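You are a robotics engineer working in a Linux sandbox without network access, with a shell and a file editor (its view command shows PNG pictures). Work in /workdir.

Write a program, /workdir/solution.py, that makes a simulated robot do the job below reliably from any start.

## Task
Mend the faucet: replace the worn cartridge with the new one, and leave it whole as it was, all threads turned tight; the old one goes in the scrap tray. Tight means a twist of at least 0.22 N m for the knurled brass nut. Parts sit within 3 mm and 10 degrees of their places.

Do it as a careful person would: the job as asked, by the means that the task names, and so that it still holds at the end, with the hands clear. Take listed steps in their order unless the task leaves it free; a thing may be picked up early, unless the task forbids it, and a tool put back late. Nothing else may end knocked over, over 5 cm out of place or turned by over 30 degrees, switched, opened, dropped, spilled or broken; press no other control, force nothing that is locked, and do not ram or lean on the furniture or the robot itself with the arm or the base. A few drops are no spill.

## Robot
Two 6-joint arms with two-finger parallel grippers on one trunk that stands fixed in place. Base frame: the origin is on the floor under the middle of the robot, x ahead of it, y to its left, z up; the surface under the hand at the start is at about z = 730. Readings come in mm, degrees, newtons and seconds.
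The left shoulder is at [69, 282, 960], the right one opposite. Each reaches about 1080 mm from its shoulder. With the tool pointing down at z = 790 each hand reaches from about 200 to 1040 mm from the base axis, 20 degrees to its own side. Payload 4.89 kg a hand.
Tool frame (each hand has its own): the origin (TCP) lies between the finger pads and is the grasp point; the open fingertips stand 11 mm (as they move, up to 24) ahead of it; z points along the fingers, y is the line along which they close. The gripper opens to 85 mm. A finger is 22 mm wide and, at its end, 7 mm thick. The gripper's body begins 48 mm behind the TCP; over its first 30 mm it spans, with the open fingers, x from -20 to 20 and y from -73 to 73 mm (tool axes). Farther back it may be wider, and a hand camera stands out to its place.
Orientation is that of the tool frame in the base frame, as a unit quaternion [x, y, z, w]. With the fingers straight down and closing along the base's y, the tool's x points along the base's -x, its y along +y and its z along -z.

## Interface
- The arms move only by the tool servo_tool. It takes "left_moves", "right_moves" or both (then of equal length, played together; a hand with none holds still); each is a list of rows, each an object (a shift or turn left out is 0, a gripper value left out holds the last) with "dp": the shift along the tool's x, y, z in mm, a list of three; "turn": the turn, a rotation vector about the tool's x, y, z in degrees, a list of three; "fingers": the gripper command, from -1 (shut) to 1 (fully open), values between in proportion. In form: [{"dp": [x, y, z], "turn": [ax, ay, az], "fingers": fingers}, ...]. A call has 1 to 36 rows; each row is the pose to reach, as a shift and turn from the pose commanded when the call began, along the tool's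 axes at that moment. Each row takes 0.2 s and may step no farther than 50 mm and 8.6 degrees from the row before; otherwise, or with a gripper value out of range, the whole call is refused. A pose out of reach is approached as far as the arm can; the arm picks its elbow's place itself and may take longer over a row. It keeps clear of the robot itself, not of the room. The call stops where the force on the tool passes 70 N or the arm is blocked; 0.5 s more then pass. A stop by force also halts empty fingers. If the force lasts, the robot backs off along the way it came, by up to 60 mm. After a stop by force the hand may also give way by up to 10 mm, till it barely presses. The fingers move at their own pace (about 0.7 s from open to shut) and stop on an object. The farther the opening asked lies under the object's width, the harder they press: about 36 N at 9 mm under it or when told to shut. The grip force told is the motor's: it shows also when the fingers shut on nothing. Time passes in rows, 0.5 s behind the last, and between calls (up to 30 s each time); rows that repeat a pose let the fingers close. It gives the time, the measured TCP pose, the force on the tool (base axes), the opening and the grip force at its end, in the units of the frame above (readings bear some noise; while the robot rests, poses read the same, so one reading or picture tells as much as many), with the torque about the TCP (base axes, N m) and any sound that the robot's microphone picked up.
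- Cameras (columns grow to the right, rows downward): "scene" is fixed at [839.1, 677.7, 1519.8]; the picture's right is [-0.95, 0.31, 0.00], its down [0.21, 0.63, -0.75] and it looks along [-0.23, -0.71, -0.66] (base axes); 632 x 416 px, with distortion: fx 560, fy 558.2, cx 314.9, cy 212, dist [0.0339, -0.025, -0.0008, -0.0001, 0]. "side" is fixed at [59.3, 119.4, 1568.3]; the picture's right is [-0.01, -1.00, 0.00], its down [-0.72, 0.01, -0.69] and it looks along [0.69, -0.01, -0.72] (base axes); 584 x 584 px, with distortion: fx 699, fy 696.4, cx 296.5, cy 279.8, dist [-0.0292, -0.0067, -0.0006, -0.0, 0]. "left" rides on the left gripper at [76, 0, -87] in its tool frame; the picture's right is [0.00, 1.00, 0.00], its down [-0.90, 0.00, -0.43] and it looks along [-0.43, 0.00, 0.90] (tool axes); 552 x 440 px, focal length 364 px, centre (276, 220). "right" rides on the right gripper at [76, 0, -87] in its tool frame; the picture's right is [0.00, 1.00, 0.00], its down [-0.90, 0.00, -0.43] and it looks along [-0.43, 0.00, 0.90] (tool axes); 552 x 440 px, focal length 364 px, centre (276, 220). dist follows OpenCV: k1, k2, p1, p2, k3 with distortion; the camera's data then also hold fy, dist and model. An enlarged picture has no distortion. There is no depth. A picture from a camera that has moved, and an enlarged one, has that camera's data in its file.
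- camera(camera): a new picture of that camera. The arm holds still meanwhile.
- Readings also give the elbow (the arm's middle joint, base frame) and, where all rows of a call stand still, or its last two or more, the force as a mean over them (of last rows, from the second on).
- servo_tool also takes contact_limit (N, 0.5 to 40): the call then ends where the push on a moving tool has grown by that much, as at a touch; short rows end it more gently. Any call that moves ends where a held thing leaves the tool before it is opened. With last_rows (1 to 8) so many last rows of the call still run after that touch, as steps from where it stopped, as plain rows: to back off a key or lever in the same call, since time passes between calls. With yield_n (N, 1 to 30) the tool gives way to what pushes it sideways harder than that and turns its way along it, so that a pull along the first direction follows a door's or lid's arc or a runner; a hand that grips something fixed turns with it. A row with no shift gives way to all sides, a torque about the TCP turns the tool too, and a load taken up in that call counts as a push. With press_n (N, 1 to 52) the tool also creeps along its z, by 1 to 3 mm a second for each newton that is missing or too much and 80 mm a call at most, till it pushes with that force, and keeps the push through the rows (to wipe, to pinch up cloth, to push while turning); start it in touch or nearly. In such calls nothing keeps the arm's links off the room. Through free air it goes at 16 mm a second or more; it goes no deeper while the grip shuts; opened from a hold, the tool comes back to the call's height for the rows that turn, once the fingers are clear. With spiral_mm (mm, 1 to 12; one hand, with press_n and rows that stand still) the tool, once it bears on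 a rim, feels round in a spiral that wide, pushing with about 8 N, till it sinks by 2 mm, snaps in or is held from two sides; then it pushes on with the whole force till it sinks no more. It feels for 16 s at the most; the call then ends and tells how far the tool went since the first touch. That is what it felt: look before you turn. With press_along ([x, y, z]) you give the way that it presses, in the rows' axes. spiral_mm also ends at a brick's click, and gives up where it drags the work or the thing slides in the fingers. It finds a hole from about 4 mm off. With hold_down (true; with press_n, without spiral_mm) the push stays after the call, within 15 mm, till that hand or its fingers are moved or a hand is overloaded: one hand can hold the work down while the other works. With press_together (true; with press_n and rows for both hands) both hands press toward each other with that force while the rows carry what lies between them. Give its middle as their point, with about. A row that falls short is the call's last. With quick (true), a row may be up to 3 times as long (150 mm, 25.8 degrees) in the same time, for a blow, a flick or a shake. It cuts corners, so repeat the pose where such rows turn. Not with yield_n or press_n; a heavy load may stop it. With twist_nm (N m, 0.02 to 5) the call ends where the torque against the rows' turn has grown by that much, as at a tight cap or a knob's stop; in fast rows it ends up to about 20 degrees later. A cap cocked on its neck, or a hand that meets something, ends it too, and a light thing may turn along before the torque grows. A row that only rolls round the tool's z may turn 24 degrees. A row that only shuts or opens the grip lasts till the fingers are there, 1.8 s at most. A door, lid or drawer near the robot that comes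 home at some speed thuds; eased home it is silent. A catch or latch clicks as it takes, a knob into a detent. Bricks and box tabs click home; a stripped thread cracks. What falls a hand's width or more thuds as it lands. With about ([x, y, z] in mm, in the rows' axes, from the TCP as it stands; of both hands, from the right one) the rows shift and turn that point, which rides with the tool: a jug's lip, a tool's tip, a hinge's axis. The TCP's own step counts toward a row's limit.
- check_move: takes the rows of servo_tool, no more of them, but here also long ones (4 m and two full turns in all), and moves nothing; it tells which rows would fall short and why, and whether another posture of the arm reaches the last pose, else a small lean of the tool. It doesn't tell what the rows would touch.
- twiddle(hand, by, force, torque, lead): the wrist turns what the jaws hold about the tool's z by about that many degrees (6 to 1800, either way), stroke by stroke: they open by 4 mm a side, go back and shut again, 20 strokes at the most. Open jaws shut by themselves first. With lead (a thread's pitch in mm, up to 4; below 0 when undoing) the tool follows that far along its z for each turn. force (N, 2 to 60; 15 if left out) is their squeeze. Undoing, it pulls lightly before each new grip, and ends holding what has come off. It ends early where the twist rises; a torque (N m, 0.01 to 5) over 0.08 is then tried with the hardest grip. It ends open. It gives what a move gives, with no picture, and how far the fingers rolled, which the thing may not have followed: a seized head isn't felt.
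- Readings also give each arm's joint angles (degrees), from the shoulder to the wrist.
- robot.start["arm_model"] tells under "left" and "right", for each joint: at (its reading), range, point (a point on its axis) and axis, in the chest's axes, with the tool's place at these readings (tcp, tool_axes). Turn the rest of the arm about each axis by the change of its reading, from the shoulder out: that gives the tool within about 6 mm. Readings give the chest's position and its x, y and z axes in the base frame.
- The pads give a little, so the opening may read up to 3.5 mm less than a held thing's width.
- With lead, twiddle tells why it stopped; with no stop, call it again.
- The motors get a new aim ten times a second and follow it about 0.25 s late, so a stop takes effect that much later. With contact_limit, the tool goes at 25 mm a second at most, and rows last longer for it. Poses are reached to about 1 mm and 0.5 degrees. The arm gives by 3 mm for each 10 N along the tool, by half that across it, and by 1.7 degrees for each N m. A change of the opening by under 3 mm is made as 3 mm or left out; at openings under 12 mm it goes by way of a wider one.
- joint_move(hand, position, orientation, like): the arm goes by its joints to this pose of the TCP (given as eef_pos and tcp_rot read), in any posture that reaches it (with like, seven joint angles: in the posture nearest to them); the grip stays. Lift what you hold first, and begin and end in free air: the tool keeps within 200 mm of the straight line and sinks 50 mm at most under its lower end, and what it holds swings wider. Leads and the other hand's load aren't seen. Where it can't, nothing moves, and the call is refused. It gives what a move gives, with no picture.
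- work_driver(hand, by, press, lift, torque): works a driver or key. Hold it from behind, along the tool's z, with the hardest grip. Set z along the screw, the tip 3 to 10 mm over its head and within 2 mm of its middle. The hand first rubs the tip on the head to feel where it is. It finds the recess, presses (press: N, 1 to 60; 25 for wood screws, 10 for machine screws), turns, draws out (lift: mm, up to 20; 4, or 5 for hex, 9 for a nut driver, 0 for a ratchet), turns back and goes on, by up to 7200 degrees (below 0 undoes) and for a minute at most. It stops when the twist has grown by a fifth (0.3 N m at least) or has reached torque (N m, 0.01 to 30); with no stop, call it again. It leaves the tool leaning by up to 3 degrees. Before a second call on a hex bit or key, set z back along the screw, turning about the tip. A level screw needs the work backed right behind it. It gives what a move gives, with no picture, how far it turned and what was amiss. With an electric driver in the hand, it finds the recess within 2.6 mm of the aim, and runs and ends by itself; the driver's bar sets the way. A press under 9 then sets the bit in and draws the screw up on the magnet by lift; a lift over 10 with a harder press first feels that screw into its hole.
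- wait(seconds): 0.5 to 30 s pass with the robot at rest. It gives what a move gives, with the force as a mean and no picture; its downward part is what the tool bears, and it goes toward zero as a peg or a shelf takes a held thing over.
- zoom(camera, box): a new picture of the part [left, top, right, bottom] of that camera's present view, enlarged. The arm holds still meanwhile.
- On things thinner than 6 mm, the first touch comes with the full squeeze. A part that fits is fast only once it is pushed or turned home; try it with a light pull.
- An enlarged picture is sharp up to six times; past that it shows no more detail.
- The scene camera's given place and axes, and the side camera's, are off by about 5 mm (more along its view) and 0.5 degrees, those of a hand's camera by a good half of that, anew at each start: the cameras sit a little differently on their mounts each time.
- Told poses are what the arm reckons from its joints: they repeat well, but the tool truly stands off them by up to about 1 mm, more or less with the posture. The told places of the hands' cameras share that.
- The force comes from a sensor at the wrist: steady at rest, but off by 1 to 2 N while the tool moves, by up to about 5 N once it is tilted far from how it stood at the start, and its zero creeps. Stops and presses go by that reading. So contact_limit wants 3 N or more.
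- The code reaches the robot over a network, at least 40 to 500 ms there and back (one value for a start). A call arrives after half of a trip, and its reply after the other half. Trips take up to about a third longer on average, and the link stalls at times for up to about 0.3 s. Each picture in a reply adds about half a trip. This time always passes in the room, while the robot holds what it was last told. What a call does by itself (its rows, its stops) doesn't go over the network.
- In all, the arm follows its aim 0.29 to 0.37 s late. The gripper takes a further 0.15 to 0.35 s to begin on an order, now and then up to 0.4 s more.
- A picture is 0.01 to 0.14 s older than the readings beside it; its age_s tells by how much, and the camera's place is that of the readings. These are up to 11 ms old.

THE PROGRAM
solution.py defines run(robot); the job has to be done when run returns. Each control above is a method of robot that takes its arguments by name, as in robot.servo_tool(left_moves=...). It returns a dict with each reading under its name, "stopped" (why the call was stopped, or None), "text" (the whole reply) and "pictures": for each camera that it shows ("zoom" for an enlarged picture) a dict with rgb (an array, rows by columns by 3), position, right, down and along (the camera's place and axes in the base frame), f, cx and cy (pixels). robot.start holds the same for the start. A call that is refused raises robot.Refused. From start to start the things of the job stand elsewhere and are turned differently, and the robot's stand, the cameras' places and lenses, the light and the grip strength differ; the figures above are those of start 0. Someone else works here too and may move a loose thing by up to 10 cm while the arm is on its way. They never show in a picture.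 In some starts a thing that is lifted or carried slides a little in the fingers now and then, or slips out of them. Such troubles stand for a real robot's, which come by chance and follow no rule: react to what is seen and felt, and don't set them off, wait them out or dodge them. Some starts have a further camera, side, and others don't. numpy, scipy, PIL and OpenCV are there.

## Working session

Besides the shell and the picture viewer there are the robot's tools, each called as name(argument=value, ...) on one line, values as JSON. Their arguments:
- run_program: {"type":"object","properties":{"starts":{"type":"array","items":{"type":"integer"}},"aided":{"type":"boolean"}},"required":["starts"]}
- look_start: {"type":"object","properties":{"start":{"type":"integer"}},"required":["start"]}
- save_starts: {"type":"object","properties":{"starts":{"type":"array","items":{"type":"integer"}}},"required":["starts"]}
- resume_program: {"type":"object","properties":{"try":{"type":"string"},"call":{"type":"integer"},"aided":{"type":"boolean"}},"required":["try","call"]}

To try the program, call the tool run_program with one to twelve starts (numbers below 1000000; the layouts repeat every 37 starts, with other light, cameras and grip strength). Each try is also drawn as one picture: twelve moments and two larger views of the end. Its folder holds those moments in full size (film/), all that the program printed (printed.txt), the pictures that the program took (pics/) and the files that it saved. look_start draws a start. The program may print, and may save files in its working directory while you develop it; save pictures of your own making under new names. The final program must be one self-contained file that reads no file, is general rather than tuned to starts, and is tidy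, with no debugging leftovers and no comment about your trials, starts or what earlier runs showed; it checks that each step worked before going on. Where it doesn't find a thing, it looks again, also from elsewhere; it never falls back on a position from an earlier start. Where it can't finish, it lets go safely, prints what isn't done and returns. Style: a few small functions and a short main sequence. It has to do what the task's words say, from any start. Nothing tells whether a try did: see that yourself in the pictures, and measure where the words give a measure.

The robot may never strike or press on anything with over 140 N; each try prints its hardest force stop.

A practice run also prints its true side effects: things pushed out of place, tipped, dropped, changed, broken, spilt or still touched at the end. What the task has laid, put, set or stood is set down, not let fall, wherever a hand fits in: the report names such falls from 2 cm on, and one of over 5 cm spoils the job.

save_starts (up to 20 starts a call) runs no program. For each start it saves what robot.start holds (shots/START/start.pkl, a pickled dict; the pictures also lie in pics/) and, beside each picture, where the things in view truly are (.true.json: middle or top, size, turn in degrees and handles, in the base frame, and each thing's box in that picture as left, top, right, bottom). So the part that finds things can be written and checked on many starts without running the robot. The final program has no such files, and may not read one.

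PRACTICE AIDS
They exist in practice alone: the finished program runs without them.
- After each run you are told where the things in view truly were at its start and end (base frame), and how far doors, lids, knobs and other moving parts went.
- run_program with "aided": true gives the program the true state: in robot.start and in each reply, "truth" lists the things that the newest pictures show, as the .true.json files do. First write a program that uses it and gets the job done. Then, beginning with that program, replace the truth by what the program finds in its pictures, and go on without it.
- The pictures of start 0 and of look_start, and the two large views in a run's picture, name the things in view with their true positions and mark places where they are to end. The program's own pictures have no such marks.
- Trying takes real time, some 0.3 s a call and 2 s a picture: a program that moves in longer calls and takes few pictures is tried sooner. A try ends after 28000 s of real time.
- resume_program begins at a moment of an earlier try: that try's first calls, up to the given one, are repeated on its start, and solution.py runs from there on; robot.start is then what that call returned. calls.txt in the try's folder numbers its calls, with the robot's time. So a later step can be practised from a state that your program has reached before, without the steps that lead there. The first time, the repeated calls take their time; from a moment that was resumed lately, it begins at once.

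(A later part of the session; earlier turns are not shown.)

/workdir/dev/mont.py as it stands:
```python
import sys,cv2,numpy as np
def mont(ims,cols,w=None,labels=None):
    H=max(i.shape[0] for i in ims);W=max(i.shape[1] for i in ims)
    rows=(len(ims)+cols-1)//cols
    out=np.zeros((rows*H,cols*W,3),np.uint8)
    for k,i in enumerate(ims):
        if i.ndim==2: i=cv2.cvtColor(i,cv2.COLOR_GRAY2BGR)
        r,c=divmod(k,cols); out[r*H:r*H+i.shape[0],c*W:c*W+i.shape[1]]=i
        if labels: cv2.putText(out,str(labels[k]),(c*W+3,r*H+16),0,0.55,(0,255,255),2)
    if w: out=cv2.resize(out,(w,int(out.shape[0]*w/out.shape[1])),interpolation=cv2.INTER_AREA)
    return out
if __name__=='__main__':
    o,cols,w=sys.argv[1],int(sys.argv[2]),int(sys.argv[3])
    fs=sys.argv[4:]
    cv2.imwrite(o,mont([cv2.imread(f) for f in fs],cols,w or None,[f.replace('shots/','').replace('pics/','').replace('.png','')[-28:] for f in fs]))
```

```bash
cd /workdir && cat src/b3_vision.py src/c_hand.py
```

```text
# ---------------------------------------------------------------- seeing

def ramp(value, low, high):
    return np.clip((value - low) / (high - low), 0, 1)


def sample(image, pixels):
    u, v = pixels.reshape(-1, pixels.shape[-2], 2).astype("f4").transpose(2, 0, 1)
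    return cv2.remap(image, u, v, cv2.INTER_LINEAR).reshape(pixels.shape[:-1] + image.shape[2:])


def paints(smooth):
    """How much each pixel looks like each paint, from 0 to 1."""
    warm, green = -np.diff(np.log(smooth + 8)).transpose(2, 0, 1)
    red, blue = ramp(warm - 0.6 * green, 0.2, 0.35), ramp(-warm - green, 0.05, 0.35)
    pale = ramp(np.median(warm + green) - warm - green, 0.04, 0.16) * ramp(smooth[..., 1], 50, 80) * (1 - blue)
    return {"red": red, "blue": blue, "brass": ramp(green - 0.5 * warm, 0.25, 0.4), "pale": pale,
            "drab": (1 - red) * (1 - blue) * (1 - pale)}


class View:
    """A picture with its camera, as maps of edges and paints. `screens` are (solids, pose) that may hide things."""

    def __init__(self, picture, mount=np.eye(4), screens=()):
        rgb, self.f, self.screens = picture["rgb"], picture["f"], list(screens)
        self.centre = np.array([picture["cx"], picture["cy"]]) - 0.5
        if "dist" in picture:
            lens, plain = (np.array([[self.f, 0, self.centre[0]], [0, fy, self.centre[1]], [0, 0, 1]])
                           for fy in (picture["fy"], self.f))
            rgb = cv2.undistort(rgb, lens, np.array(picture["dist"]), None, plain)
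        self.size = np.array(rgb.shape[1::-1])
        self.pose = np.eye(4)
        self.pose[:3] = np.column_stack([picture[key] for key in ("right", "down", "along", "position")])
        self.pose = self.pose @ mount
        smooth = cv2.GaussianBlur(rgb.astype("f4"), (0, 0), 0.9)
        self.paints = paints(smooth)
        dy, dx = self.slopes = np.gradient(np.log(smooth + 30), axis=(0, 1))
        spin = np.dstack([np.sum(dx * dx - dy * dy, axis=2), np.sum(2 * dx * dy, axis=2)])
        self.grain = spin / (np.sum(dx * dx + dy * dy, axis=2, keepdims=True) + 0.025 ** 2)

    def project(self, points, mount=np.eye(4)):
        local = apply(inv(self.pose @ mount), points)
        return self.centre + self.f * local[..., :2] / np.maximum(local[..., 2:], 1)

    def scale(self, point):
        """Pixels to the millimetre at that point."""
        return self.f / max(apply(inv(self.pose), point)[2], 50)

    def ground(self, pixel, z):
        ray = self.pose[:3, :3] @ np.r_[(pixel - self.centre) / self.f, 1]
        return self.pose[:3, 3] + ray * (z - self.pose[2, 3]) / min(ray[2], -0.01)

    def shows(self, points, solids=(), pose=np.eye(4)):
        """Which points of a thing at this pose are in the picture and not hidden."""
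        points = apply(pose, points)
        pixels = self.project(points)
        seen = np.all((pixels > 3) & (pixels < self.size - 4), axis=1)
        for pieces, place in [(solids, pose), *self.screens]:
            local, eye = apply(inv(place), points), apply(inv(place), self.pose[:3, 3])
            for piece in pieces:
                seen[seen] = ~piece.hides(local[seen], eye)
        return seen

    def edges(self, solids, pose, most):
        """Points on the thing's visible edges, their pixels, and the edges' normals in the picture."""
        edges = np.vstack([solid.outline(apply(inv(pose), self.pose[:3, 3])) for solid in solids])
        edges = edges[::len(edges) // most + 1]
        points, ways = edges[self.shows(edges[:, 0], solids, pose)].swapaxes(0, 1)
        pixels = self.project(apply(pose, points))
        return points, pixels, unit(self.project(apply(pose, points + 0.1 * ways)) - pixels)[:, ::-1] * (1, -1)

    def patches(self, solids, pose):
        """Each of the thing's paints, with the visible points that bear it."""
        for paint in self.paints:
            skin = [solid.skin for solid in solids if solid.paint == paint]
            if skin:
                skin = np.vstack(skin)[::len(skin)]
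                skin = skin[self.shows(skin, solids, pose)]
                if len(skin) > 5:
                    yield paint, apply(pose, skin)

    def blobs(self, paint, z, least, most):
        """Places at height z of the patches of this paint whose area in square millimetres is in the range."""
        _, _, stats, middles = cv2.connectedComponentsWithStats((self.paints[paint] > 0.5).astype("u1"))
        places = [self.ground(middle, z) for middle in middles[1:]]
        return [place for place, area in zip(places, stats[1:, 4]) if least < area / self.scale(place) ** 2 < most]


def search(solids, poses, view, radius):
    """These poses, each slid by up to `radius` over the table to where it matches best, as (score, pose), best first."""
    steps = np.linspace(-radius, radius, 15)
    slides = box(steps, steps, [0])[:, None]
    blur = max(0.6 * (steps[1] - steps[0]) * view.scale(poses[0][:3, 3]), 1)
    grain = cv2.GaussianBlur(view.grain, (0, 0), blur) * max(blur / 1.5, 1) ** 0.5
    found = []
    for pose in poses:
        points, _, normals = view.edges(solids, pose, 200)
        if len(points) > 15:
            spin = np.c_[normals[:, 0] ** 2 - normals[:, 1] ** 2, 2 * normals[:, 0] * normals[:, 1]]
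            score = np.sum(sample(grain, view.project(apply(pose, points) + slides)) * spin, axis=(1, 2))
            score /= len(points) + 20
            for paint, patch in view.patches(solids, pose):
                score += 0.2 * (sample(view.paints[paint], view.project(patch + slides)).mean(axis=1) - 0.4)
            found.append((score.max(), shift(*slides[score.argmax(), 0]) @ pose))
    return sorted(found, key=lambda item: -item[0])


def matches(solids, pose, view, reach):
    """Pairs points on the thing's edges with the picture's best edge within `reach` millimetres."""
    points, pixels, normals = view.edges(solids, pose, 600)
    if not len(points):
        return points, pixels, normals, 0
    steps = np.linspace(-1, 1, 21)
    line = pixels[:, None] + normals[:, None] * steps[:, None] * max(reach * view.scale(apply(pose, points[0])), 1.8)
    dy, dx = (sample(slope, line) for slope in view.slopes)
    nx, ny = normals.T[:, :, None, None]
    across, along = np.linalg.norm([nx * dx + ny * dy, ny * dx - nx * dy], axis=3)
    peak = np.pad((across[:, 1:-1] >= across[:, :-2]) & (across[:, 1:-1] > across[:, 2:]), ((0, 0), (1, 1)))
    worth = np.sqrt(across) * (1 - 0.5 * steps ** 2) * (peak & (across > 0.012) & (across > 1.7 * along))
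    good = worth.max(axis=1) > 0
    return points[good], line[good, worth[good].argmax(axis=1)], normals[good], len(points)


def nudge(values):
    return shift(*values[:3]) @ turn(*values[3:])


def refine(solids, pose, views, play, axes=np.eye(4), mount_play=(0,) * 6, reaches=(4, 2.5, 1.5, 1, 0.7)):
    """Fits the thing's edges to the pictures; returns its pose and the correction of the camera's mount.

    `play` is how far it may shift along the axes, turn about them, and spin about its own axis.
    """
    play = np.r_[play, mount_play]
    free, values, mounted = play > 0, np.zeros(13), np.eye(4)
    frame = axes.copy()
    frame[:3, 3] = apply(pose, (0, 0, 20))

    def unpack(x):
        values[free] = x * play[free]
        return frame @ nudge(values[:6]) @ inv(frame) @ pose @ turn(z=values[6]), nudge(values[7:])

    def errors(x):
        fitted, mount = unpack(x)
        return np.concatenate([x] + [
            np.sum((view.project(apply(fitted, points), inv(mounted) @ mount) - pixels) * normals, axis=1)
            / max(view.scale(pose[:3, 3]) * reach / 3, 0.6) for view, (points, pixels, normals, _) in zip(views, pairs)])

    x = np.zeros(free.sum())
    for reach in reaches:
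        pairs = [matches(solids, unpack(x)[0], view, reach) for view in views]
        x = least_squares(errors, x, loss="cauchy", max_nfev=5).x
        for view in views:
            view.pose = view.pose @ inv(mounted) @ unpack(x)[1]
        mounted = unpack(x)[1]
    return unpack(x)


def likeness(solids, pose, views):
    """From 0 to 1, how well the pictures bear out the thing at this pose."""
    pairs = [matches(solids, pose, view, 0.8) for view in views]
    edges = sum(len(pair[0]) for pair in pairs) / (sum(pair[3] for pair in pairs) + 20)
    painted = [sample(view.paints[paint], view.project(patch)).mean() for view in views
               for paint, patch in view.patches(solids, pose) if paint != "pale"]
    return edges * (0.3 + 0.7 * np.mean(painted or [0.7]))


# ---------------------------------------------------------------- one arm

class Hand:
    """An arm with its gripper. It keeps the commanded pose, from which servo_tool counts its rows."""

    def __init__(self, robot, side):
        self.robot, self.side, self.told = robot, side, robot.start
        self.base = np.add(robot.start["chest position"], robot.start["arm_model"][side]["point"][0])
        self.aim = self.pose

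    def reading(self, name):
        return np.array(self.told[f"{self.side}_{name}"])

    @property
    def pose(self):
        pose = shift(*self.reading("eef_pos"))
        pose[:3, :3] = Rotation.from_quat(self.reading("tcp_rot")).as_matrix()
        return pose

    @property
    def gap(self):
        return float(self.reading("finger_gap"))

    def posture(self, pose):
        """For a tool pose: the reach to spare, the wrist's roll, the arm's bearing, and balls round the wrist."""
        side = 1 if self.side == "left" else -1
        wrist = pose[:3, 3] - 242 * pose[:3, 2]
        radius = np.linalg.norm((wrist - self.base)[:2])
        azimuth = bearing(wrist - self.base) + side * np.degrees(np.arcsin(134 / max(radius, 135)))
        out, across = turn(z=azimuth)[:3, :2].T
        link = unit(np.cross(pose[:3, 2], across))
        inner = wrist - 100 * link
        outer = inner + 127 * side * across
        spare = min(817 - np.hypot((inner - self.base) @ out, inner[2] - self.base[2]), radius - 300)
        roll = bearing([-link @ pose[:3, 0], -link @ pose[:3, 1]])
        return spare, roll, azimuth, np.c_[[wrist, inner, outer], [75, 70, 70]]

    def reaches(self, pose):
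        spare, roll = self.posture(pose)[:2]
        return spare > 12 and abs(roll) < 165

    def rolled(self, pose, roll):
        """The pose turned about the fingers so that the wrist has this roll."""
        return pose @ turn(z=self.posture(pose)[1] - roll)

    def path(self, goal, step):
        """Poses along the straight line to the goal; the wrist turns the way that keeps it off its end stop."""
        ends = []
        for pose in (self.aim, goal):
            axis = np.cross([0, 0, -1], pose[:3, 2])
            lean = unit(axis) * np.degrees(np.arctan2(np.linalg.norm(axis), -pose[2, 2]))
            yaw = bearing((turn(*-lean) @ pose)[:, 0])
            _, roll, azimuth, _ = self.posture(pose)
            middle = azimuth + 180 + roll
            ends.append(np.r_[pose[:3, 3], lean, middle + wrap(yaw - middle)])
        change = ends[1] - ends[0]
        count = int(1.5 * max(np.linalg.norm(change[:3]) / step, np.linalg.norm(change[3:]) / 7.5)) + 1
        ease = np.arange(1, count + 1) / count
        places = ends[0] + np.outer(ease ** 2 * (3 - 2 * ease), change)
        return [shift(*p[:3]) @ turn(*p[3:6]) @ turn(z=p[6]) @ DOWN for p in places]

    def send(self, rows, **options):
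        """One servo_tool call. Returns why it stopped early, or None."""
        self.told = self.robot.servo_tool(**{f"{self.side}_moves": rows}, **options)
        short = "out of reach" if "out of reach" in self.told["text"] else None
        stopped = self.told["stopped"] or short
        if stopped or "press_n" in options:
            self.aim = self.pose
        else:
            self.aim = self.aim @ shift(*rows[-1].get("dp", [])) @ turn(*rows[-1].get("turn", []))
        return stopped

    def follow(self, poses, **options):
        for first in range(0, len(poses), 22):
            steps = [inv(self.aim) @ pose for pose in poses[first:first + 22]]
            stopped = self.send([{"dp": s[:3, 3].tolist(), "turn": rotvec(s).tolist()} for s in steps], **options)
            if stopped:
                return stopped

    def go(self, goal, step=40):
        """A move through free air."""
        stopped = self.follow(self.path(goal, step))
        if stopped:
            raise Trouble(f"a move was stopped: {stopped}")
        error = inv(self.aim) @ self.pose
        self.aim = self.aim @ shift(*error[:3, 3] / 2) @ turn(*rotvec(error) / 2)

    def settle(self, goal):
        """A move through free air that ends as close to the goal as the joints' friction lets it."""
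        for _ in range(4):
            self.go(goal)
            error = inv(goal) @ self.pose
            if np.linalg.norm(error[:3, 3]) < 0.6 and np.linalg.norm(rotvec(error)) < 0.6:
                return

    def feel(self, drop, limit=5):
        """Goes straight down until it touches, by `drop` at the most. Returns whether it touched."""
        depths = np.linspace(0, drop, int(abs(drop) / 3) + 2)[1:]
        return bool(self.follow([shift(z=-d) @ self.aim for d in depths], contact_limit=limit))

    def roll(self, angle, advance=0.0, step=20, **options):
        parts = np.linspace(0, 1, int(abs(angle) / step) + 2)[1:]
        return self.send([{"dp": [0, 0, advance * k], "turn": [0, 0, angle * k]} for k in parts], **options)

    def open(self, gap):
        self.send([{"fingers": min(gap / 42.5 - 1, 1.0)}])
```

```bash
cd /workdir && cat src/d_bench.py
```

```text
# ---------------------------------------------------------------- the bench: what is known of it, and looking at it

TRAVEL = TABLE + 238
SURE = 0.5
Grip = namedtuple("Grip", "pose width yaw pitch")


def above(tool):
    """The tool drawn back along its fingers to the height at which it travels."""
    return tool @ shift(z=(TRAVEL - tool[2, 3]) / tool[2, 2])


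def laid(solids, rotation):
    """The pose of a thing so turned that lies on the plane z = 0 with its main piece over the origin."""
    lowest = min(apply(rotation, solid.corners)[:, 2].min() for solid in solids)
    return shift(*-apply(rotation, solids[0].corners.mean(axis=0))[:2], -lowest) @ rotation


def grips(height, ahead, width, yaws, pitches):
    """Grips that pinch a part's axis at that height, `ahead` of the TCP."""
    return [Grip(shift(z=height) @ turn(z=yaw) @ turn(y=pitch) @ DOWN @ shift(z=-ahead), width, yaw, pitch)
            for pitch in pitches for yaw in yaws]


class Part:
    """A loose thing: its shape, the patch of paint that gives it away, how it may lie and how it may be held."""

    def __init__(self, name, solids, mark, tumbles=(), holds=()):
        self.name, self.solids, self.mark, self.holds = name, solids, mark, holds
        self.rests = [[np.eye(4)], [laid(solids, rotation) for rotation in tumbles]]
        self.size = 45 + np.ptp(dots(solids, np.eye(4)), axis=0).max()
        self.pose = self.grip = None
        self.seat, self.seen = None, False

    @property
    def middle(self):
        return dots(self.solids, self.pose).mean(axis=0)


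def settled(pose):
    """The pose with the small errors taken out that a thing standing on the table cannot have."""
    if pose[2, 2] > 0.995 and abs(pose[2, 3] - TABLE) < 3:
        return shift(*apply(pose, (0, 0, 25))[:2], TABLE) @ turn(z=bearing(pose[:, 0]))
    return pose


def fit(part, starts, views):
    """The best match to these pictures of the part standing, or else lying, about these places: (likeness, pose)."""
    best = 0, None
    play = (8, 8, 6, 3, 3, 10, 10) if len(views) > 1 else (8, 8, 0, 0, 0, 10, 0)
    for rests in part.rests:
        found = [search(part.solids, [shift(*start) @ turn(z=yaw) @ rest for yaw in range(0, 360, 12)], view, 24)[:2]
                 for rest in rests for start in starts for view in views]
        for _, pose in sorted(sum(found, []), key=lambda item: -item[0])[:5]:
            pose = refine(part.solids, pose, views, play)[0]
            best = max(best, (likeness(part.solids, pose, views), pose), key=lambda item: item[0])
        if best[0] > SURE + 0.1:
            break
    return best


class Bench:
    def __init__(self, robot):
        self.robot, self.hand, self.faucet, self.mount = robot, None, None, np.eye(4)
        self.hands = {side: Hand(robot, side) for side in ("left", "right")}
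        self.lenses = {camera: View(picture) for camera, picture in robot.start["pictures"].items()}
        self.riders = {side: inv(hand.pose) @ self.lenses[side].pose for side, hand in self.hands.items()}
        square, all_round = range(0, 360, 90), range(0, 360, 10)
        on_side = [turn(y=90) @ turn(z=spin) for spin in range(30, 360, 60)]
        by_stem = (grips(62, 13, 9, square, [0]) + grips(64, 16, 9, square, (20, -20))
                   + grips(19, 14, 35, all_round, (25, 45)))
        self.new = Part("new cartridge", NEW, ("blue", TABLE + 25, 150, 2500), on_side, by_stem)
        self.worn = Part("worn cartridge", WORN, ("red", TABLE + 25, 8, 250), on_side, by_stem)
        self.nut = Part("nut", NUT, ("brass", TABLE + 20, 300, 5000), [turn(y=90), turn(y=180)],
                        grips(14, 10, 54, all_round, [0]) + grips(14, 14, 54, all_round, (25, 45, 135)))
        self.handle = Part("handle", HANDLE, ("blue", TABLE + 38, 8, 70), [],
                           grips(14, 8, 48, (0, 180), (0, 25, -25)))
        self.tray = Part("scrap tray", TRAY, ("red", TABLE + 12, 3000, 25000))
        self.parts = [self.tray, self.new, self.worn, self.nut, self.handle]

    def things(self, without=None):
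        """All that is known to stand on the bench, as (solids, pose)."""
        fixed = [] if self.faucet is None else [(BODY, self.faucet), (LEAFLET, self.faucet)]
        return fixed + [(part.solids, part.pose) for part in self.parts
                        if part is not without and part.pose is not None and not part.grip]

    def has_room(self, tool, gap, things):
        """Whether the arm reaches this pose and keeps off the table and the things."""
        if not self.hand.reaches(tool) or dots(gripper(gap), tool)[:, 2].min() < TABLE + 1:
            return False
        wrist = self.hand.posture(tool)[3]
        return (clearance((gripper(gap), tool), things) > 3
                and all((distance(wrist[:, :3], *thing) > wrist[:, 3]).all() for thing in things))

    def picture(self, camera, point=None, size=0, screens=()):
        """A new picture; with a size, enlarged to so many millimetres round the point."""
        lens, mount, screens = self.lenses[camera], np.eye(4), list(screens)
        if camera in self.hands:
            hand, mount = self.hands[camera], self.mount
            lens.pose = hand.pose @ self.riders[camera] @ mount
            screens.append((gripper(round(hand.gap))[:4], hand.pose))
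        if not size:
            return View(self.robot.camera(camera=camera)["pictures"][camera], mount, screens)
        half = lens.size / 2 * np.clip(size * lens.scale(point) / lens.size[1], 1 / 6, 1)
        middle = np.clip(lens.project(point), half, lens.size - half)
        corners = [int(round(value)) for value in (*middle - half, *middle + half)]
        return View(self.robot.zoom(camera=camera, box=corners)["pictures"]["zoom"], mount, screens)

    def look(self, point, size=0, turned=0, screens=()):
        """A picture from over the point, with the hand turned by about that much from how it stands."""
        heading = bearing(self.hand.pose[:, 0]) + turned
        outward = bearing(point - self.hand.base)
        for lean in (0, 20, -20, 40):
            for yaw in sorted(range(-180, 180, 30), key=abs):
                tool = above(shift(*point) @ turn(z=outward) @ turn(y=-lean) @ turn(z=heading + yaw - outward) @ DOWN)
                if self.has_room(tool, 85, self.things()):
                    self.hand.go(tool)
                    return self.picture(self.hand.side, point, size, screens)

    def sighting(self, part, view, places=()):
        """The best match to the part in one picture, tried at these places and wherever its paint shows."""
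        places = [np.r_[blob[:2], TABLE] for blob in view.blobs(*part.mark)] + list(places)
        return fit(part, [place for place in places if 40 < apart(shift(*place), self.faucet) < 420], [view])

    def find(self, part):
        """Looks for the part where it was and then all round the faucet, and measures it from two sides."""
        others = self.things(part)
        last = [] if part.pose is None else [np.r_[part.pose[:2, 3], TABLE]]
        for place in last + [apply(self.faucet @ turn(z=a), (150, 0, 0)) for a in (0, 70, -70, 130, -130)]:
            view = self.look(place, screens=others)
            score, pose = self.sighting(part, view, last) if view else (0, None)
            if score > 0.3:
                middle = dots(part.solids, pose).mean(axis=0)
                views = [view for view in [self.look(middle, part.size, turned, others) for turned in (0, 120)] if view]
                score, pose = fit(part, [np.r_[apply(pose, part.solids[0].corners).mean(axis=0)[:2], TABLE]], views)
                note('find', part, score, pose)
                if score > SURE and clearance((part.solids, pose), others) > -6:
                    part.pose, part.seen = settled(pose), True
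                    return
        raise Trouble(f"the {part.name} is nowhere to be seen")

    def confirm(self, part):
        """Whether the part is still where it was, by a picture from where the hand stands; corrects its pose."""
        view = self.picture(self.hand.side, part.middle, part.size, self.things(part))
        pose = refine(part.solids, part.pose, [view], (3, 3, 0, 0, 0, 4, 0))[0]
        score = likeness(part.solids, pose, [view])
        note('confirm', part, score, pose)
        if score > SURE:
            part.pose = pose
        return score > SURE

    def glance(self, held):
        """Takes note of the loose things that show in a picture from here; returns whether any has moved."""
        carried = [(held.solids, self.hand.pose @ inv(held.grip.pose))]
        view = self.picture(self.hand.side, screens=carried + [(BODY, self.faucet)])
        moved = False
        for part in self.parts:
            if part is not held and part.seat is None:
                score, pose = self.sighting(part, view)
                note('glance', part, score, pose)
                if score > SURE + 0.1 and (part.pose is None or apart(pose, part.pose) > 12):
                    part.pose, moved = pose, True
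        return moved

    def measure(self, part):
        """Sees how the part sits in the fingers."""
        tool = self.hand.pose
        part.pose = tool @ inv(part.grip.pose)
        view = self.picture(self.hand.side, apply(part.pose, (0, 0, 24)), 85)
        fits = [refine(part.solids, tool @ shift(x, 0, z) @ turn(y=tilt) @ inv(part.grip.pose), [view],
                       (5, 0.4, 5, 0.4, 8, 2, 0), tool)[0]
                for x, z, tilt in [(0, 0, 0), (0, 6, 0), (0, 12, 0), (5, 3, 0), (-5, 3, 0), (0, 3, 12), (0, 3, -12)]]
        score, pose = max(((likeness(part.solids, pose, [view]), pose) for pose in fits), key=lambda item: item[0])
        note('measure', part, score, pose, inv(tool) @ pose @ part.grip.pose)
        if score < SURE:
            raise Trouble(f"the {part.name} does not sit in the fingers as it should")
        part.pose, part.grip = pose, part.grip._replace(pose=inv(pose) @ tool)


# ---------------------------------------------------------------- getting ready

def spot_faucet(bench):
    """The faucet's rough pose: brass in the pictures gives the places to try, enlarged pictures decide."""
    whole = Part("faucet", FAUCET, None)
    fixed = [camera for camera in bench.lenses if camera not in bench.hands]
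    for second_look in (False, True):
        if second_look:
            for hand in bench.hands.values():
                stand_by(hand)
        views = [bench.picture(camera) for camera in bench.lenses] if second_look else bench.lenses.values()
        fits = [fit(whole, [np.r_[blob[:2], TABLE]], [view]) for view in views
                for blob in view.blobs("brass", TABLE + 100, 150, 6000) if np.linalg.norm(blob[:2]) < 1300]
        for _, pose in sorted((item for item in fits if item[0] > 0.15), key=lambda item: -item[0])[:5]:
            closer = [bench.picture(camera, apply(pose, (0, 0, 80)), 380) for camera in fixed]
            score, pose = max((fit(whole, [pose[:3, 3]], [view]) for view in closer), key=lambda item: item[0])
            note('spot', whole, score, pose)
            if score > 0.42:
                return pose
    raise Trouble("the faucet is nowhere to be seen")


def stand_by(hand):
    hand.go(at_height(hand.pose, 1180))
    hand.go(shift(350, 400 if hand.side == "left" else -400, 1200) @ turn(z=180) @ DOWN)


def choose_hand(bench):
    """Takes the arm that reaches the faucet and the loose things best, and gets the other out of the way."""
    view = bench.picture("scene", bench.faucet[:3, 3], 520, [(FAUCET, bench.faucet)])
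    for part in (bench.new, bench.tray):
        score, pose = bench.sighting(part, view)
        note('choose', part, score, pose)
        part.pose = pose if score > 0.3 else None

    def spare(hand):
        places = [(bench.faucet, 0)] + [(part.pose, 90) for part in (bench.new, bench.tray) if part.pose is not None]
        return min(hand.posture(above(shift(*pose[:3, 3]) @ DOWN))[0] + by_leaning for pose, by_leaning in places)

    idle, bench.hand = sorted(bench.hands.values(), key=spare)
    stand_by(idle)


def measure_faucet(bench):
    """Measures the faucet from four sides, which also tells how the camera sits on the hand."""
    hand, views = bench.hand, []
    hand.go(at_height(hand.pose, 1160))
    for roll, height, aside in ((-135, 1000, 40), (-45, 935, 0), (45, 1000, -40), (135, 935, 0)):
        tool = hand.rolled(at_height(bench.faucet, height) @ DOWN, roll)
        hand.go(tool @ shift(y=aside) if hand.reaches(tool @ shift(y=aside)) else above(tool))
        views.append(bench.picture(hand.side, apply(bench.faucet, (0, 0, 130)), 130))
        if len(views) == 1:
            whole = bench.picture(hand.side)
            poses = [bench.faucet @ turn(z=yaw) for yaw in range(-12, 13, 4)]
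            bench.faucet = refine(FAUCET, search(FAUCET, poses, whole, 35)[0][1], [whole], (8, 8, 0, 0, 0, 6, 0))[0]
    bench.faucet, bench.mount = refine(FAUCET, bench.faucet, views, (10, 10, 0, 0, 0, 10, 0),
                                       mount_play=(4, 4, 4, 0.4, 0.4, 0.4), reaches=(8, 6, 4, 2.5, 1.5, 1, 0.7))
    note('faucet', Part('faucet', FAUCET, None), likeness(FAUCET, bench.faucet, views), bench.faucet, bench.mount)
    if likeness(FAUCET, bench.faucet, views) < SURE:
        raise Trouble("the faucet could not be measured")
    for part, seat in ((bench.worn, "cartridge"), (bench.nut, "nut"), (bench.handle, "handle")):
        part.seat = SEAT[seat]
        part.pose = bench.faucet @ shift(z=part.seat)
```

```bash
cd /workdir && cat src/e_moves.py dev/log.py dev/tr.py
```

```text
# ---------------------------------------------------------------- taking and setting down

def way_is_free(bench, part, pose, grip):
    """Whether the open hand can go in to this grip on the part at this pose, and out again."""
    tool, things = pose @ grip.pose, bench.things(part) + [(part.solids, pose)]
    way = [above(tool)] + [tool @ shift(z=-back) for back in (0, 20, 45, 80)]
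    return (tool[2, 2] < -0.55 and abs(tool[2, 1]) < 0.15 and all(bench.hand.reaches(step) for step in way[:2])
            and all(bench.has_room(step, grip.width + 22, things) for step in way))


def free_spots(bench, part, grip, tilt=0):
    """Poses for the part on the bare table close to the faucet, the roomiest first."""
    others = bench.things(part)
    places = np.array([apply(turn(z=a), (r, 0, 0)) for r in (110, 130, 150) for a in range(0, 360, 15)])
    room = np.min([distance(apply(bench.faucet, places + (0, 0, z)), *thing) for thing in others for z in (15, 60, 100)], axis=0)
    merit = np.minimum(room, 70) - 0.1 * np.linalg.norm(places, axis=1) - 0.05 * abs(places[:, 0])
    rest = laid(part.solids, turn(y=tilt) @ turn(z=-grip.yaw))
    heading = bearing(bench.hand.pose[:, 0]) if grip.pitch else bearing((part.pose @ grip.pose)[:, 0])
    for place in apply(bench.faucet, [places[k] for k in np.argsort(-merit) if room[k] > 40]):
        if bench.hand.posture(above(shift(*place) @ DOWN))[0] > 25:
            for yaw in sorted(range(-180, 180, 30), key=abs):
                pose = shift(*place) @ turn(z=heading + yaw) @ rest
                if clearance((part.solids, pose), others) > 15:
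                    yield pose


def choose(bench, part, holds, goals):
    """The handiest of these grips that has room both where the part is and at one of its goals."""
    def effort(grip):
        tool = part.pose @ grip.pose
        return 2000 * (1 + tool[2, 2]) + abs(bench.hand.posture(tool)[1]) + (grip.yaw > 0) * 40

    for grip in sorted(holds, key=effort):
        if way_is_free(bench, part, part.pose, grip) and any(way_is_free(bench, part, goal, grip) for goal in goals(grip)):
            return grip


def holds_it(hand, grip):
    return grip.width - 4.5 < hand.gap < grip.width + 5


def take(bench, part, grip):
    """Goes to the part, makes sure that it is still there, and shuts the fingers on it."""
    hand = bench.hand
    hand.open(grip.width + 22)
    hand.go(above(part.pose @ grip.pose))
    hand.go(part.pose @ grip.pose @ shift(z=-70))
    if not bench.confirm(part):
        raise Trouble(f"the {part.name} is not where it was")
    tool = part.pose @ grip.pose
    if hand.follow(hand.path(tool @ shift(z=-3), 6), contact_limit=10):
        raise Trouble(f"the fingers met something on the way to the {part.name}")
    hand.settle(tool)
    hand.open(0)
    if not holds_it(hand, grip):
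        raise Trouble(f"the fingers missed the {part.name}")
    part.grip = grip._replace(pose=inv(part.pose) @ hand.pose)


def lift(bench, part):
    hand = bench.hand
    hand.go(shift(z=30) @ hand.aim, step=4)
    hand.go(above(hand.aim))
    part.seat = None
    if not holds_it(hand, part.grip):
        raise Trouble(f"the {part.name} slipped out")


def let_go(bench, part):
    hand = bench.hand
    part.pose = hand.pose @ inv(part.grip.pose)
    hand.open(part.grip.width + 22)
    part.grip = None


def set_down(bench, part, goals):
    """Sets the held part down, by touch, at the first of its goals that is free."""
    hand = bench.hand
    for _ in range(4):
        goal = next((goal for goal in goals(part.grip) if way_is_free(bench, part, goal, part.grip)), None)
        if goal is None:
            raise Trouble(f"there is no room to set the {part.name} down")
        hand.go(above(goal @ part.grip.pose))
        if not bench.glance(part):
            break
    bench.measure(part)
    hand.go(shift(z=15) @ goal @ part.grip.pose)
    if not hand.feel(23) or (hand.pose @ inv(part.grip.pose) - goal)[2, 3] > 7 or not holds_it(hand, part.grip):
        raise Trouble(f"the {part.name} did not come to stand")
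    let_go(bench, part)
    hand.go(above(hand.aim))


def fetch(bench, part, goals, straight=False):
    """Gets the part into the hand in a grip that suits its goals, first standing it up elsewhere if none does."""
    holds = [grip for grip in part.holds if grip.pitch == 0 or not straight]
    for _ in range(4):
        grip = choose(bench, part, holds, goals)
        if grip:
            take(bench, part, grip)
            return lift(bench, part)
        for tilt in (0, -90):
            spots = partial(free_spots, bench, part, tilt=tilt)
            grip = choose(bench, part, part.holds, spots)
            if grip:
                take(bench, part, grip)
                lift(bench, part)
                set_down(bench, part, spots)
                bench.find(part)
                break
        else:
            break
    raise Trouble(f"the {part.name} cannot be gripped where it lies")


def park(bench, part):
    spots = partial(free_spots, bench, part)
    if not part.grip:
        fetch(bench, part, spots)
    set_down(bench, part, spots)


def lower_into_place(bench, part, seat, entry):
    """Fetches the part and lowers it onto the faucet to that height, feeling its way over the last `entry` mm."""
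    hand = bench.hand
    yaws = sorted(range(-180, 180, 30), key=abs) if part is bench.nut else [0]
    heading = bearing((part.pose if part is bench.nut else bench.faucet)[:, 0])
    goals = [shift(*apply(bench.faucet, (0, 0, seat))) @ turn(z=heading + yaw) for yaw in yaws]
    fetch(bench, part, lambda grip: goals, straight=True)
    goal = next(goal for goal in goals if way_is_free(bench, part, goal, part.grip))
    hand.go(above(goal @ part.grip.pose))
    for offset in ((0, 0), (0, 0), (1.5, 0), (-1.5, 0), (0, 1.5), (0, -1.5)):
        hand.go(shift(z=entry + 14) @ goal @ part.grip.pose)
        bench.measure(part)
        hand.settle(shift(*offset, entry + 3) @ goal @ part.grip.pose)
        hand.feel(entry + 7, limit=12)
        short = (hand.pose @ inv(part.grip.pose) - goal)[2, 3]
        note('lowered', part, short, hand.pose @ inv(part.grip.pose))
        if short < 3.5 and holds_it(hand, part.grip):
            part.seat = seat
            return
    raise Trouble(f"the {part.name} does not go into its place")


def recover(bench, part):
    """After a mishap: frees the hand, setting down what it still holds, and finds the part again."""
    hand = bench.hand
    held = part.grip and holds_it(hand, part.grip) and part.seat is None
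    if not held:
        if part.grip:
            part.pose = hand.pose @ inv(part.grip.pose)
        part.grip = None
        hand.open(max(hand.gap + 10, 50) if hand.reading("grasp_force") > 5 else hand.gap)
    hand.go(above(hand.aim))
    if held:
        park(bench, part)
    bench.find(part)


def persist(bench, step, part):
    """Does a step on a part, starting it afresh after each mishap."""
    for attempt in range(5):
        try:
            if attempt:
                recover(bench, part)
            return step(bench, part)
        except Trouble as trouble:
            print(f"Trying again: {trouble}.")
    raise Trouble(f"the work on the {part.name} failed again and again")


# ---------------------------------------------------------------- the steps of the job

def grip_nut(bench, roll, height, gap=0):
    """Rolls the open hand to the start of a stroke and shuts it on the nut."""
    hand = bench.hand
    hand.open(70)
    tool = hand.rolled(bench.faucet @ shift(z=height + 24) @ DOWN, roll)
    hand.roll(hand.posture(hand.aim)[1] - roll)
    hand.settle(tool)
    hand.open(gap)
    if not 49 < hand.gap < 58:
        raise Trouble("the nut is not between the fingers")


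def unscrew(bench, nut):
    hand = bench.hand
    if nut.seat is not None:
        straight = nut.holds[0]
        nut.pose = hand.rolled(nut.pose @ DOWN, -STROKE / 2) @ DOWN
        take(bench, nut, straight)
        for stroke in range(1, 12):
            hand.roll(-STROKE, -PITCH * STROKE / 360)
            start = hand.pose
            hand.send([{"dp": [0, 0, -4]}] * 3)
            note('pull', nut, (hand.pose - start)[2, 3], None)
            if (hand.pose - start)[2, 3] > 2.6:
                break
            hand.send([{"dp": [0, 0, 4]}])
            grip_nut(bench, -STROKE / 2, nut.seat + min(stroke * PITCH * STROKE / 360, 6))
        else:
            raise Trouble("the nut does not come off")
        nut.grip = straight
        nut.pose = hand.pose @ inv(straight.pose)
        lift(bench, nut)
    park(bench, nut)


def scrap(bench, worn):
    def in_tray(grip):
        heading = bearing(worn.pose[:, 0])
        return [shift(*apply(bench.tray.pose, (0, 0, 4))) @ turn(z=heading + yaw) for yaw in sorted(range(-180, 180, 30), key=abs)]

    bench.find(bench.tray)
    fetch(bench, worn, in_tray)
    set_down(bench, worn, in_tray)


def insert(bench, new):
    if not new.seen:
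        bench.find(new)
    lower_into_place(bench, new, SEAT["cartridge"], 25)
    let_go(bench, new)
    bench.hand.go(above(bench.hand.aim))


def screw_on(bench, nut):
    hand = bench.hand
    lower_into_place(bench, nut, SEAT["nut"] + 5, 53)
    let_go(bench, nut)
    for stroke in range(10):
        grip_nut(bench, STROKE / 2, max(nut.seat - stroke * PITCH * STROKE / 360, SEAT["nut"]), 50)
        hand.send([{"dp": [0, 0, 1.5]}])
        if hand.roll(STROKE, PITCH * STROKE / 360, step=12, twist_nm=0.15):
            break
    grip_nut(bench, 60, SEAT["nut"])
    for _ in range(60):
        twist = hand.reading("torque")[2]
        if twist > 0.45:
            break
        hand.roll(1 if twist > 0.12 else 2)
    hand.open(76)
    nut.seat = SEAT["nut"]
    nut.pose = bench.faucet @ shift(z=nut.seat)
    hand.go(above(hand.aim))


def push_on(bench, handle):
    hand = bench.hand
    lower_into_place(bench, handle, SEAT["handle"], 29)
    hand.send([{}] * 12, press_n=20)
    let_go(bench, handle)
    hand.go(shift(z=50) @ hand.aim)
    hand.open(0)
    hand.feel(25)
    hand.send([{}] * 15, press_n=45)
    hand.go(above(hand.aim))
    hand.open(85)


STROKE, PITCH = 310, 1.5


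def run(robot):
    bench = Bench(robot)
    try:
        bench.faucet = spot_faucet(bench)
        choose_hand(bench)
        measure_faucet(bench)
        persist(bench, park, bench.handle)
        persist(bench, unscrew, bench.nut)
        persist(bench, scrap, bench.worn)
        persist(bench, insert, bench.new)
        persist(bench, screw_on, bench.nut)
        persist(bench, push_on, bench.handle)
        bench.look(bench.faucet[:3, 3])
        print("done")
    except Trouble as trouble:
        print(f"Not done: {trouble}.")


# ---- development wrapper
import pickle as _pickle, json as _json
np.set_printoptions(suppress=True,precision=2,linewidth=200)
class Logged:
    def __init__(s,robot):
        s._r=robot; s.start=robot.start; s.Refused=robot.Refused; s.log=[]; s.n=0; s.tag=''; s.truth={}; s.last=robot.start; s.f=open('trace.txt','w'); s.npic=0
        s.note(robot.start)
    def note(s,r):
        for t in r.get('truth',[]):
            if 'centre' in t: s.truth[t['name']]=t
    def __getattr__(s,name):
        fn=getattr(s._r,name)
        def call(**kw):
            import sys
            r=fn(**kw); s.n+=1; s.note(r)
            fr=sys._getframe(1); st=[]
            while fr and len(st)<6:
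                st.append(fr.f_code.co_name); fr=fr.f_back
            st='<'.join(x for x in st if x not in('send','follow','run','<module>','call','persist') and not x.startswith('_'))[:44]
            if 'time' in r:
                s.last=r; side='left' if ('left_moves' in kw or kw.get('hand')=='left') else 'right' if ('right_moves' in kw or kw.get('hand')=='right') else getattr(s,'side','left')
                s.side=side
                g=lambda k:r[side+'_'+k]
                ex=[l[:150] for l in r['text'].split('\n') if not l.startswith(('time','left_','right_','chest','left joints','right joints'))]
                s.f.write(f"{s.n} t={r['time']:.0f} {st} {side[0]} p={g('eef_pos')} F={g('ft_force')} Tz={g('torque')[2]} gap={g('finger_gap')} gf={g('grasp_force')} q7={g('joint angles')[6]} {ex or ''}\n")
            elif r.get('pictures'):
                p=list(r['pictures'].values())[0]; s.npic+=1
                s.log.append(dict(n=s.n,k=s.npic,tag=s.tag,stack=st,kw=kw,truth=r.get('truth'),told={k:v for k,v in s.last.items() if k not in('pictures','text','truth','arm_model')},cam={k:v for k,v in p.items() if k!='rgb'}))
                s.f.write(f"{s.n} PIC {s.npic} {st} {s.tag} {kw.get('camera')} "+' | '.join(f"{t['name'][:4]} {t['centre']} {t['yaw']} t{t['tilt']}" for t in r.get('truth') or [] if 'centre' in t and t['name'] in ('new cartridge','worn cartridge','knurled brass nut','faucet handle','scrap tray')).replace('.0','')+'\n')
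                _pickle.dump(s.log,open('log.pkl','wb'))
            s.f.flush()
            return r
        return call
_L=None
_NAMES={'new cartridge':'new cartridge','worn cartridge':'worn cartridge','nut':'knurled brass nut','handle':'faucet handle','scrap tray':'scrap tray','faucet':'knurled brass nut'}
def note(what,part,score,pose,extra=None):
    if _L is None: return
    t=_L.truth.get(_NAMES[part.name])
    line=f"   ## {what} {part.name} {score:.2f}"
    if pose is not None:
        line+=f" p={pose[:3,3].round(1)} yaw={bearing(pose[:,0]):.1f} tilt={np.degrees(np.arccos(np.clip(pose[2,2],-1,1))):.1f}"
    if extra is not None: line+=f" d={extra[:3,3]} r={rotvec(extra)}"
    if t: line+=f" TRUE {t['centre']} {wrap(t['yaw']-90):.0f} t{t['tilt']}"
    _L.f.write(line+'\n'); _L.f.flush()
_print=print
def print(*a):
    _print(*a)
    if _L: _L.f.write('   !! '+' '.join(map(str,a))+'\n'); _L.f.flush()
_run=run
def run(robot):
    global _L
    _L=Logged(robot)
    _run(_L)
import sys,re
run=sys.argv[1]; lo=int(sys.argv[2]) if len(sys.argv)>2 else 0; hi=int(sys.argv[3]) if len(sys.argv)>3 else 10**6
mode=sys.argv[4] if len(sys.argv)>4 else 'k'
import glob
f=glob.glob(f'/workdir/runs/{run}/trace.txt')[0]; n=0
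for l in open(f):
    l=l.rstrip(); m=re.match(r'(\d+) ',l)
    if m: n=int(m.group(1))
    if not lo<=n<=hi: continue
    l=re.sub(r'; the commanded pose[^\'"]*','',l); l=re.sub(r' \((left|right) hand\)','',l).replace('the force on the tool changed by as much as was asked','touch').replace('stopped in ','').replace('cartridge','c')
    l=re.sub(r'(<\w*){2}(<[\w<]*)',lambda m:m.group(0)[:len(m.group(0))-len(m.group(2))],l); l=re.sub(r' +',' ',l).replace(', ',',')
    if mode=='k':
        if ' PIC ' in l or ('## glance' in l and ' 0.00' in l): continue
        if re.match(r'\d+ t=\d+ (go|open)<',l) and not l.endswith(']') and not re.search(r'gf=[1-9]',l.split('open<')[-1] if 'open<' in l else ''): continue
    elif mode=='n':
        if not ('##' in l or '!!' in l or 'heard' in l or 'row' in l) or ('## glance' in l): continue
    elif mode=='m' and ' PIC ' in l: continue
    print(l[:230])
```

```bash
cd /workdir && ls runs | tail -20 && ls runs/013_start3 runs/013_start3/pics | head -80; cat dev/tp.py dev/tv1.py dev/tv2.py dev/util.py
```

```text
008_start0
009_start0
010_start0
011_start0
011_start24
012_start0
012_start12
012_start4
013_start1
013_start10
013_start11
013_start13
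013_start2
013_start3
013_start4
013_start5
013_start6
013_start7
013_start8
013_start9
runs/013_start3:
calls.txt
film
film.png
log.pkl
pics
printed.txt
solution.py
trace.txt

runs/013_start3/pics:
000_left.json
000_left.png
000_right.json
000_right.png
000_scene.json
000_scene.png
000_side.json
000_side.png
001_zoom.json
001_zoom.png
003_zoom.json
003_zoom.png
004_zoom.json
004_zoom.png
012_zoom.json
012_zoom.png
013_left.json
013_left.png
016_zoom.json
016_zoom.png
018_zoom.json
018_zoom.png
021_zoom.json
021_zoom.png
027_zoom.json
027_zoom.png
036_left.json
036_left.png
037_zoom.json
037_zoom.png
049_zoom.json
049_zoom.png
090_left.json
090_left.png
091_zoom.json
091_zoom.png
099_left.json
099_left.png
101_zoom.json
101_zoom.png
106_zoom.json
106_zoom.png
111_zoom.json
111_zoom.png
119_left.json
119_left.png
120_zoom.json
120_zoom.png
127_left.json
127_left.png
129_zoom.json
129_zoom.png
133_zoom.json
133_zoom.png
139_zoom.json
139_zoom.png
152_left.json
152_left.png
154_zoom.json
154_zoom.png
158_zoom.json
158_zoom.png
162_left.json
162_left.png
165_zoom.json
165_zoom.png
167_zoom.json
167_zoom.png
171_left.json
import sys,time
from util import start,things
from core import *
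np.set_printoptions(suppress=True,precision=0,linewidth=200)
class R: pass
for s in map(int,sys.argv[1:]):
    r=R(); r.start=start(s); T=things(s); b=Bench(r); t0=time.time()
    P=lambda n:shift(*T[n]['centre'][:2],730)@turn(z=T[n]['yaw']-90)
    b.faucet=P('knurled brass nut'); b.new.pose=P('new cartridge'); b.tray.pose=P('scrap tray') if 'scrap tray' in T else b.faucet@shift(40,160)
    def spare(hand):
        places = [(b.faucet, 0)] + [(part.pose, 90) for part in (b.new, b.tray) if part.pose is not None]
        return min(hand.posture(above(shift(*pose[:3, 3]) @ DOWN))[0] + by_leaning for pose, by_leaning in places)
    idle,b.hand=sorted(b.hands.values(),key=spare)
    for part, seat in ((b.worn, "cartridge"), (b.nut, "nut"), (b.handle, "handle")):
        part.pose = b.faucet @ shift(z=SEAT[seat])
    out=[s,b.hand.side,[round(b.hand.posture(above(p@DOWN))[0]) for p in (b.faucet,b.new.pose,b.tray.pose)]]
    for part in (b.handle,b.nut):
        sp=partial(free_spots,b,part); g=choose(b,part,part.holds,sp)
        if not g: out.append('NONE'); continue
        goal=next(x for x in sp(g) if way_is_free(b,part,x,g)); part.pose=goal; l=inv(b.faucet)@goal
        out.append(f"{part.name}:g{g.yaw}/{g.pitch}->{l[:2,3]}@{bearing(l[:,0]):.0f}")
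    goals=[shift(*apply(b.tray.pose,(0,0,4)))@turn(z=y) for y in range(0,360,30)]
    g=choose(b,b.worn,b.worn.holds,lambda g:goals); out.append(f"worn:{g and (g.yaw,g.pitch)}"); b.worn.pose=goals[0]
    g=choose(b,b.new,[h for h in b.new.holds if h.pitch==0],lambda g:[b.faucet@shift(z=76)]); out.append(f"new:{g and (g.yaw,g.pitch)}")
    if not g:
        g=choose(b,b.new,b.new.holds,partial(free_spots,b,b.new)); out.append(f"via:{g and (g.width,g.yaw,g.pitch)}")
    print(*out,f'{time.time()-t0:.1f}s',flush=True)
import sys,time
from util import start,things,mont,loadpic
for f in ('a_geometry','b1_solid','b2_parts','b3_vision'): exec(open(f'../src/{f}.py').read())
np.set_printoptions(suppress=True,precision=2,linewidth=200)
def draw(pic,view,items):
    im=pic['rgb'][...,::-1].copy()
    for solids,pose in items:
        for u in view.edges(solids,pose,2000)[1]: cv2.circle(im,(int(round(u[0])),int(round(u[1]))),0,(0,255,0),-1)
    return im
if __name__=='__main__':
  for s in map(int,sys.argv[1:]):
    S=start(s); T=things(s); n=T['knurled brass nut']; F=shift(*n['centre'][:2],730)@turn(z=n['yaw']-90)
    t0=time.time(); out=[]
    for name,p in S['pictures'].items():
        v=View(p)
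        for c in v.blobs('brass',830,150,6000):
            if not(200<c[0]<1100 and abs(c[1])<800): continue
            ps=search(FAUCET,[shift(*c[:2],730)@turn(z=a) for a in range(0,360,12)],v,28)
            for P in ps[:2]:
                P,_=refine(FAUCET,P,[v],(10,10,5,0,0,8))
                out.append((likeness(FAUCET,P,[v]),name,apart(P,F),wrap(bearing(P[:,0])-bearing(F[:,0]))))
    out.sort(reverse=True)
    good=[o for o in out if o[2]<20 and abs(o[3])<8]; bad=[o for o in out if o not in good]
    g={}
    for o in good: g.setdefault(o[1],o)
    print(s,len(out)//2,f'{time.time()-t0:.1f}s','GOOD',[f'{o[0]:.2f} {o[1]} {o[2]:.0f} {o[3]:.0f}' for o in g.values()],'BAD',[f'{o[0]:.2f} {o[1]} {o[2]:.0f} {o[3]:.0f}' for o in bad[:2]],flush=True)
from tv1 import *
import glob,pickle
CAM=np.eye(4); CAM[:3]=np.array([[0,1,0],[-0.9028,0,-0.43],[-0.43,0,0.9028],[76,0,-87]]).T
for run,f in (('011_start0',(686,106,135)),('011_start24',(651,71,135))):
    fs=sorted(glob.glob(f'../runs/{run}/pics/*zoom.png'))[:8]
    for sel in ([0,1,2,3,4,5,6,7],[0,3,4,7],[1,2,5,6],[0,2,4,6]):
      for d in ((0,0,0),(4,-3,3)):
        vs=[]
        for k in sel:
            p=loadpic(fs[k][:-4]); v=View(p); v.screens=[(gripper(85)[:4],v.pose@inv(CAM))]; vs.append(v)
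        t0=time.time()
        P,M=refine(FAUCET,shift(f[0]+d[0],f[1]+d[1],730)@turn(z=f[2]+d[2]),vs,(10,10,0,0,0,10,0),mount_play=(4,4,4,.4,.4,.4),reaches=(8,6,4,2.5,1.5,1,.7))
        print(run,sel,P[:3,3],f'{bearing(P[:,0]):.2f}',M[:3,3],rotvec(M),f'{likeness(FAUCET,P,vs):.2f} {time.time()-t0:.1f}s')
    if run=='011_start0': M0,F0=M,P
ims=[]
for fn,gap,solids,G in [('004_start0/pics/030_left',48,HANDLE,shift(z=22)@DOWN),('007_start0/pics/110_left',9,NEW,shift(z=75)@DOWN),('007_start0/pics/089_left',9,WORN,shift(z=75)@DOWN),('008_start0/pics/141_left',54,NUT,shift(z=25)@DOWN),('010_start0/pics/249_left',48,HANDLE,shift(z=22)@DOWN),('006_start0/pics/073_left',85,None,None)]:
    p=loadpic('../runs/'+fn); v=View(p); tool=v.pose@inv(CAM); v.pose=v.pose@M0
    items=[(gripper(gap)[:4],tool)]
    im=draw(p,v,items); v.screens=items
    if solids:
        P,_=refine(solids,tool@inv(G),[v],(5,.3,5,.3,8,3,0),tool)
        e=inv(tool)@P@G; print(fn,e[:3,3],rotvec(e),likeness(solids,P,[v]))
        for u in v.edges(solids,P,2000)[1]: cv2.circle(im,(int(round(u[0])),int(round(u[1]))),0,(255,0,255),-1)
    ims.append(im)
cv2.imwrite('m1.png',mont(ims,3))
import json,pickle,glob,numpy as np,cv2
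from mont import mont
np.set_printoptions(suppress=True,precision=2,linewidth=200)
def start(s): return pickle.load(open(f'/workdir/shots/{s}/start.pkl','rb'))
def things(s):
    th={}
    for f in glob.glob(f'/workdir/shots/{s}/pics/*.true.json'):
        for t in json.load(open(f))['things']:
            if 'centre' in t: th[t['name']]=t
    return th
def loadpic(path):
    p={k:(np.array(v) if isinstance(v,list) else v) for k,v in json.load(open(path+'.json')).items()}
    p['rgb']=cv2.imread(path+'.png')[...,::-1].copy(); return p
def proj(p,X):
    d=(np.asarray(X,float)-p['position'])@np.array([p['right'],p['down'],p['along']]).T
    x,y=d[...,0]/d[...,2],d[...,1]/d[...,2]
    if 'dist' in p:
        k1,k2,p1,p2,k3=p['dist']; r=x*x+y*y; g=1+k1*r+k2*r*r
        x,y=x*g+2*p1*x*y+p2*(r+2*x*x),y*g+p1*(r+2*y*y)+2*p2*x*y
    return np.stack([x*p['f']+p['cx'],y*p.get('fy',p['f'])+p['cy']],-1)
def Rz(a):
    c,s=np.cos(np.radians(a)),np.sin(np.radians(a)); return np.array([[c,-s,0],[s,c,0],[0,0,1.]])
```

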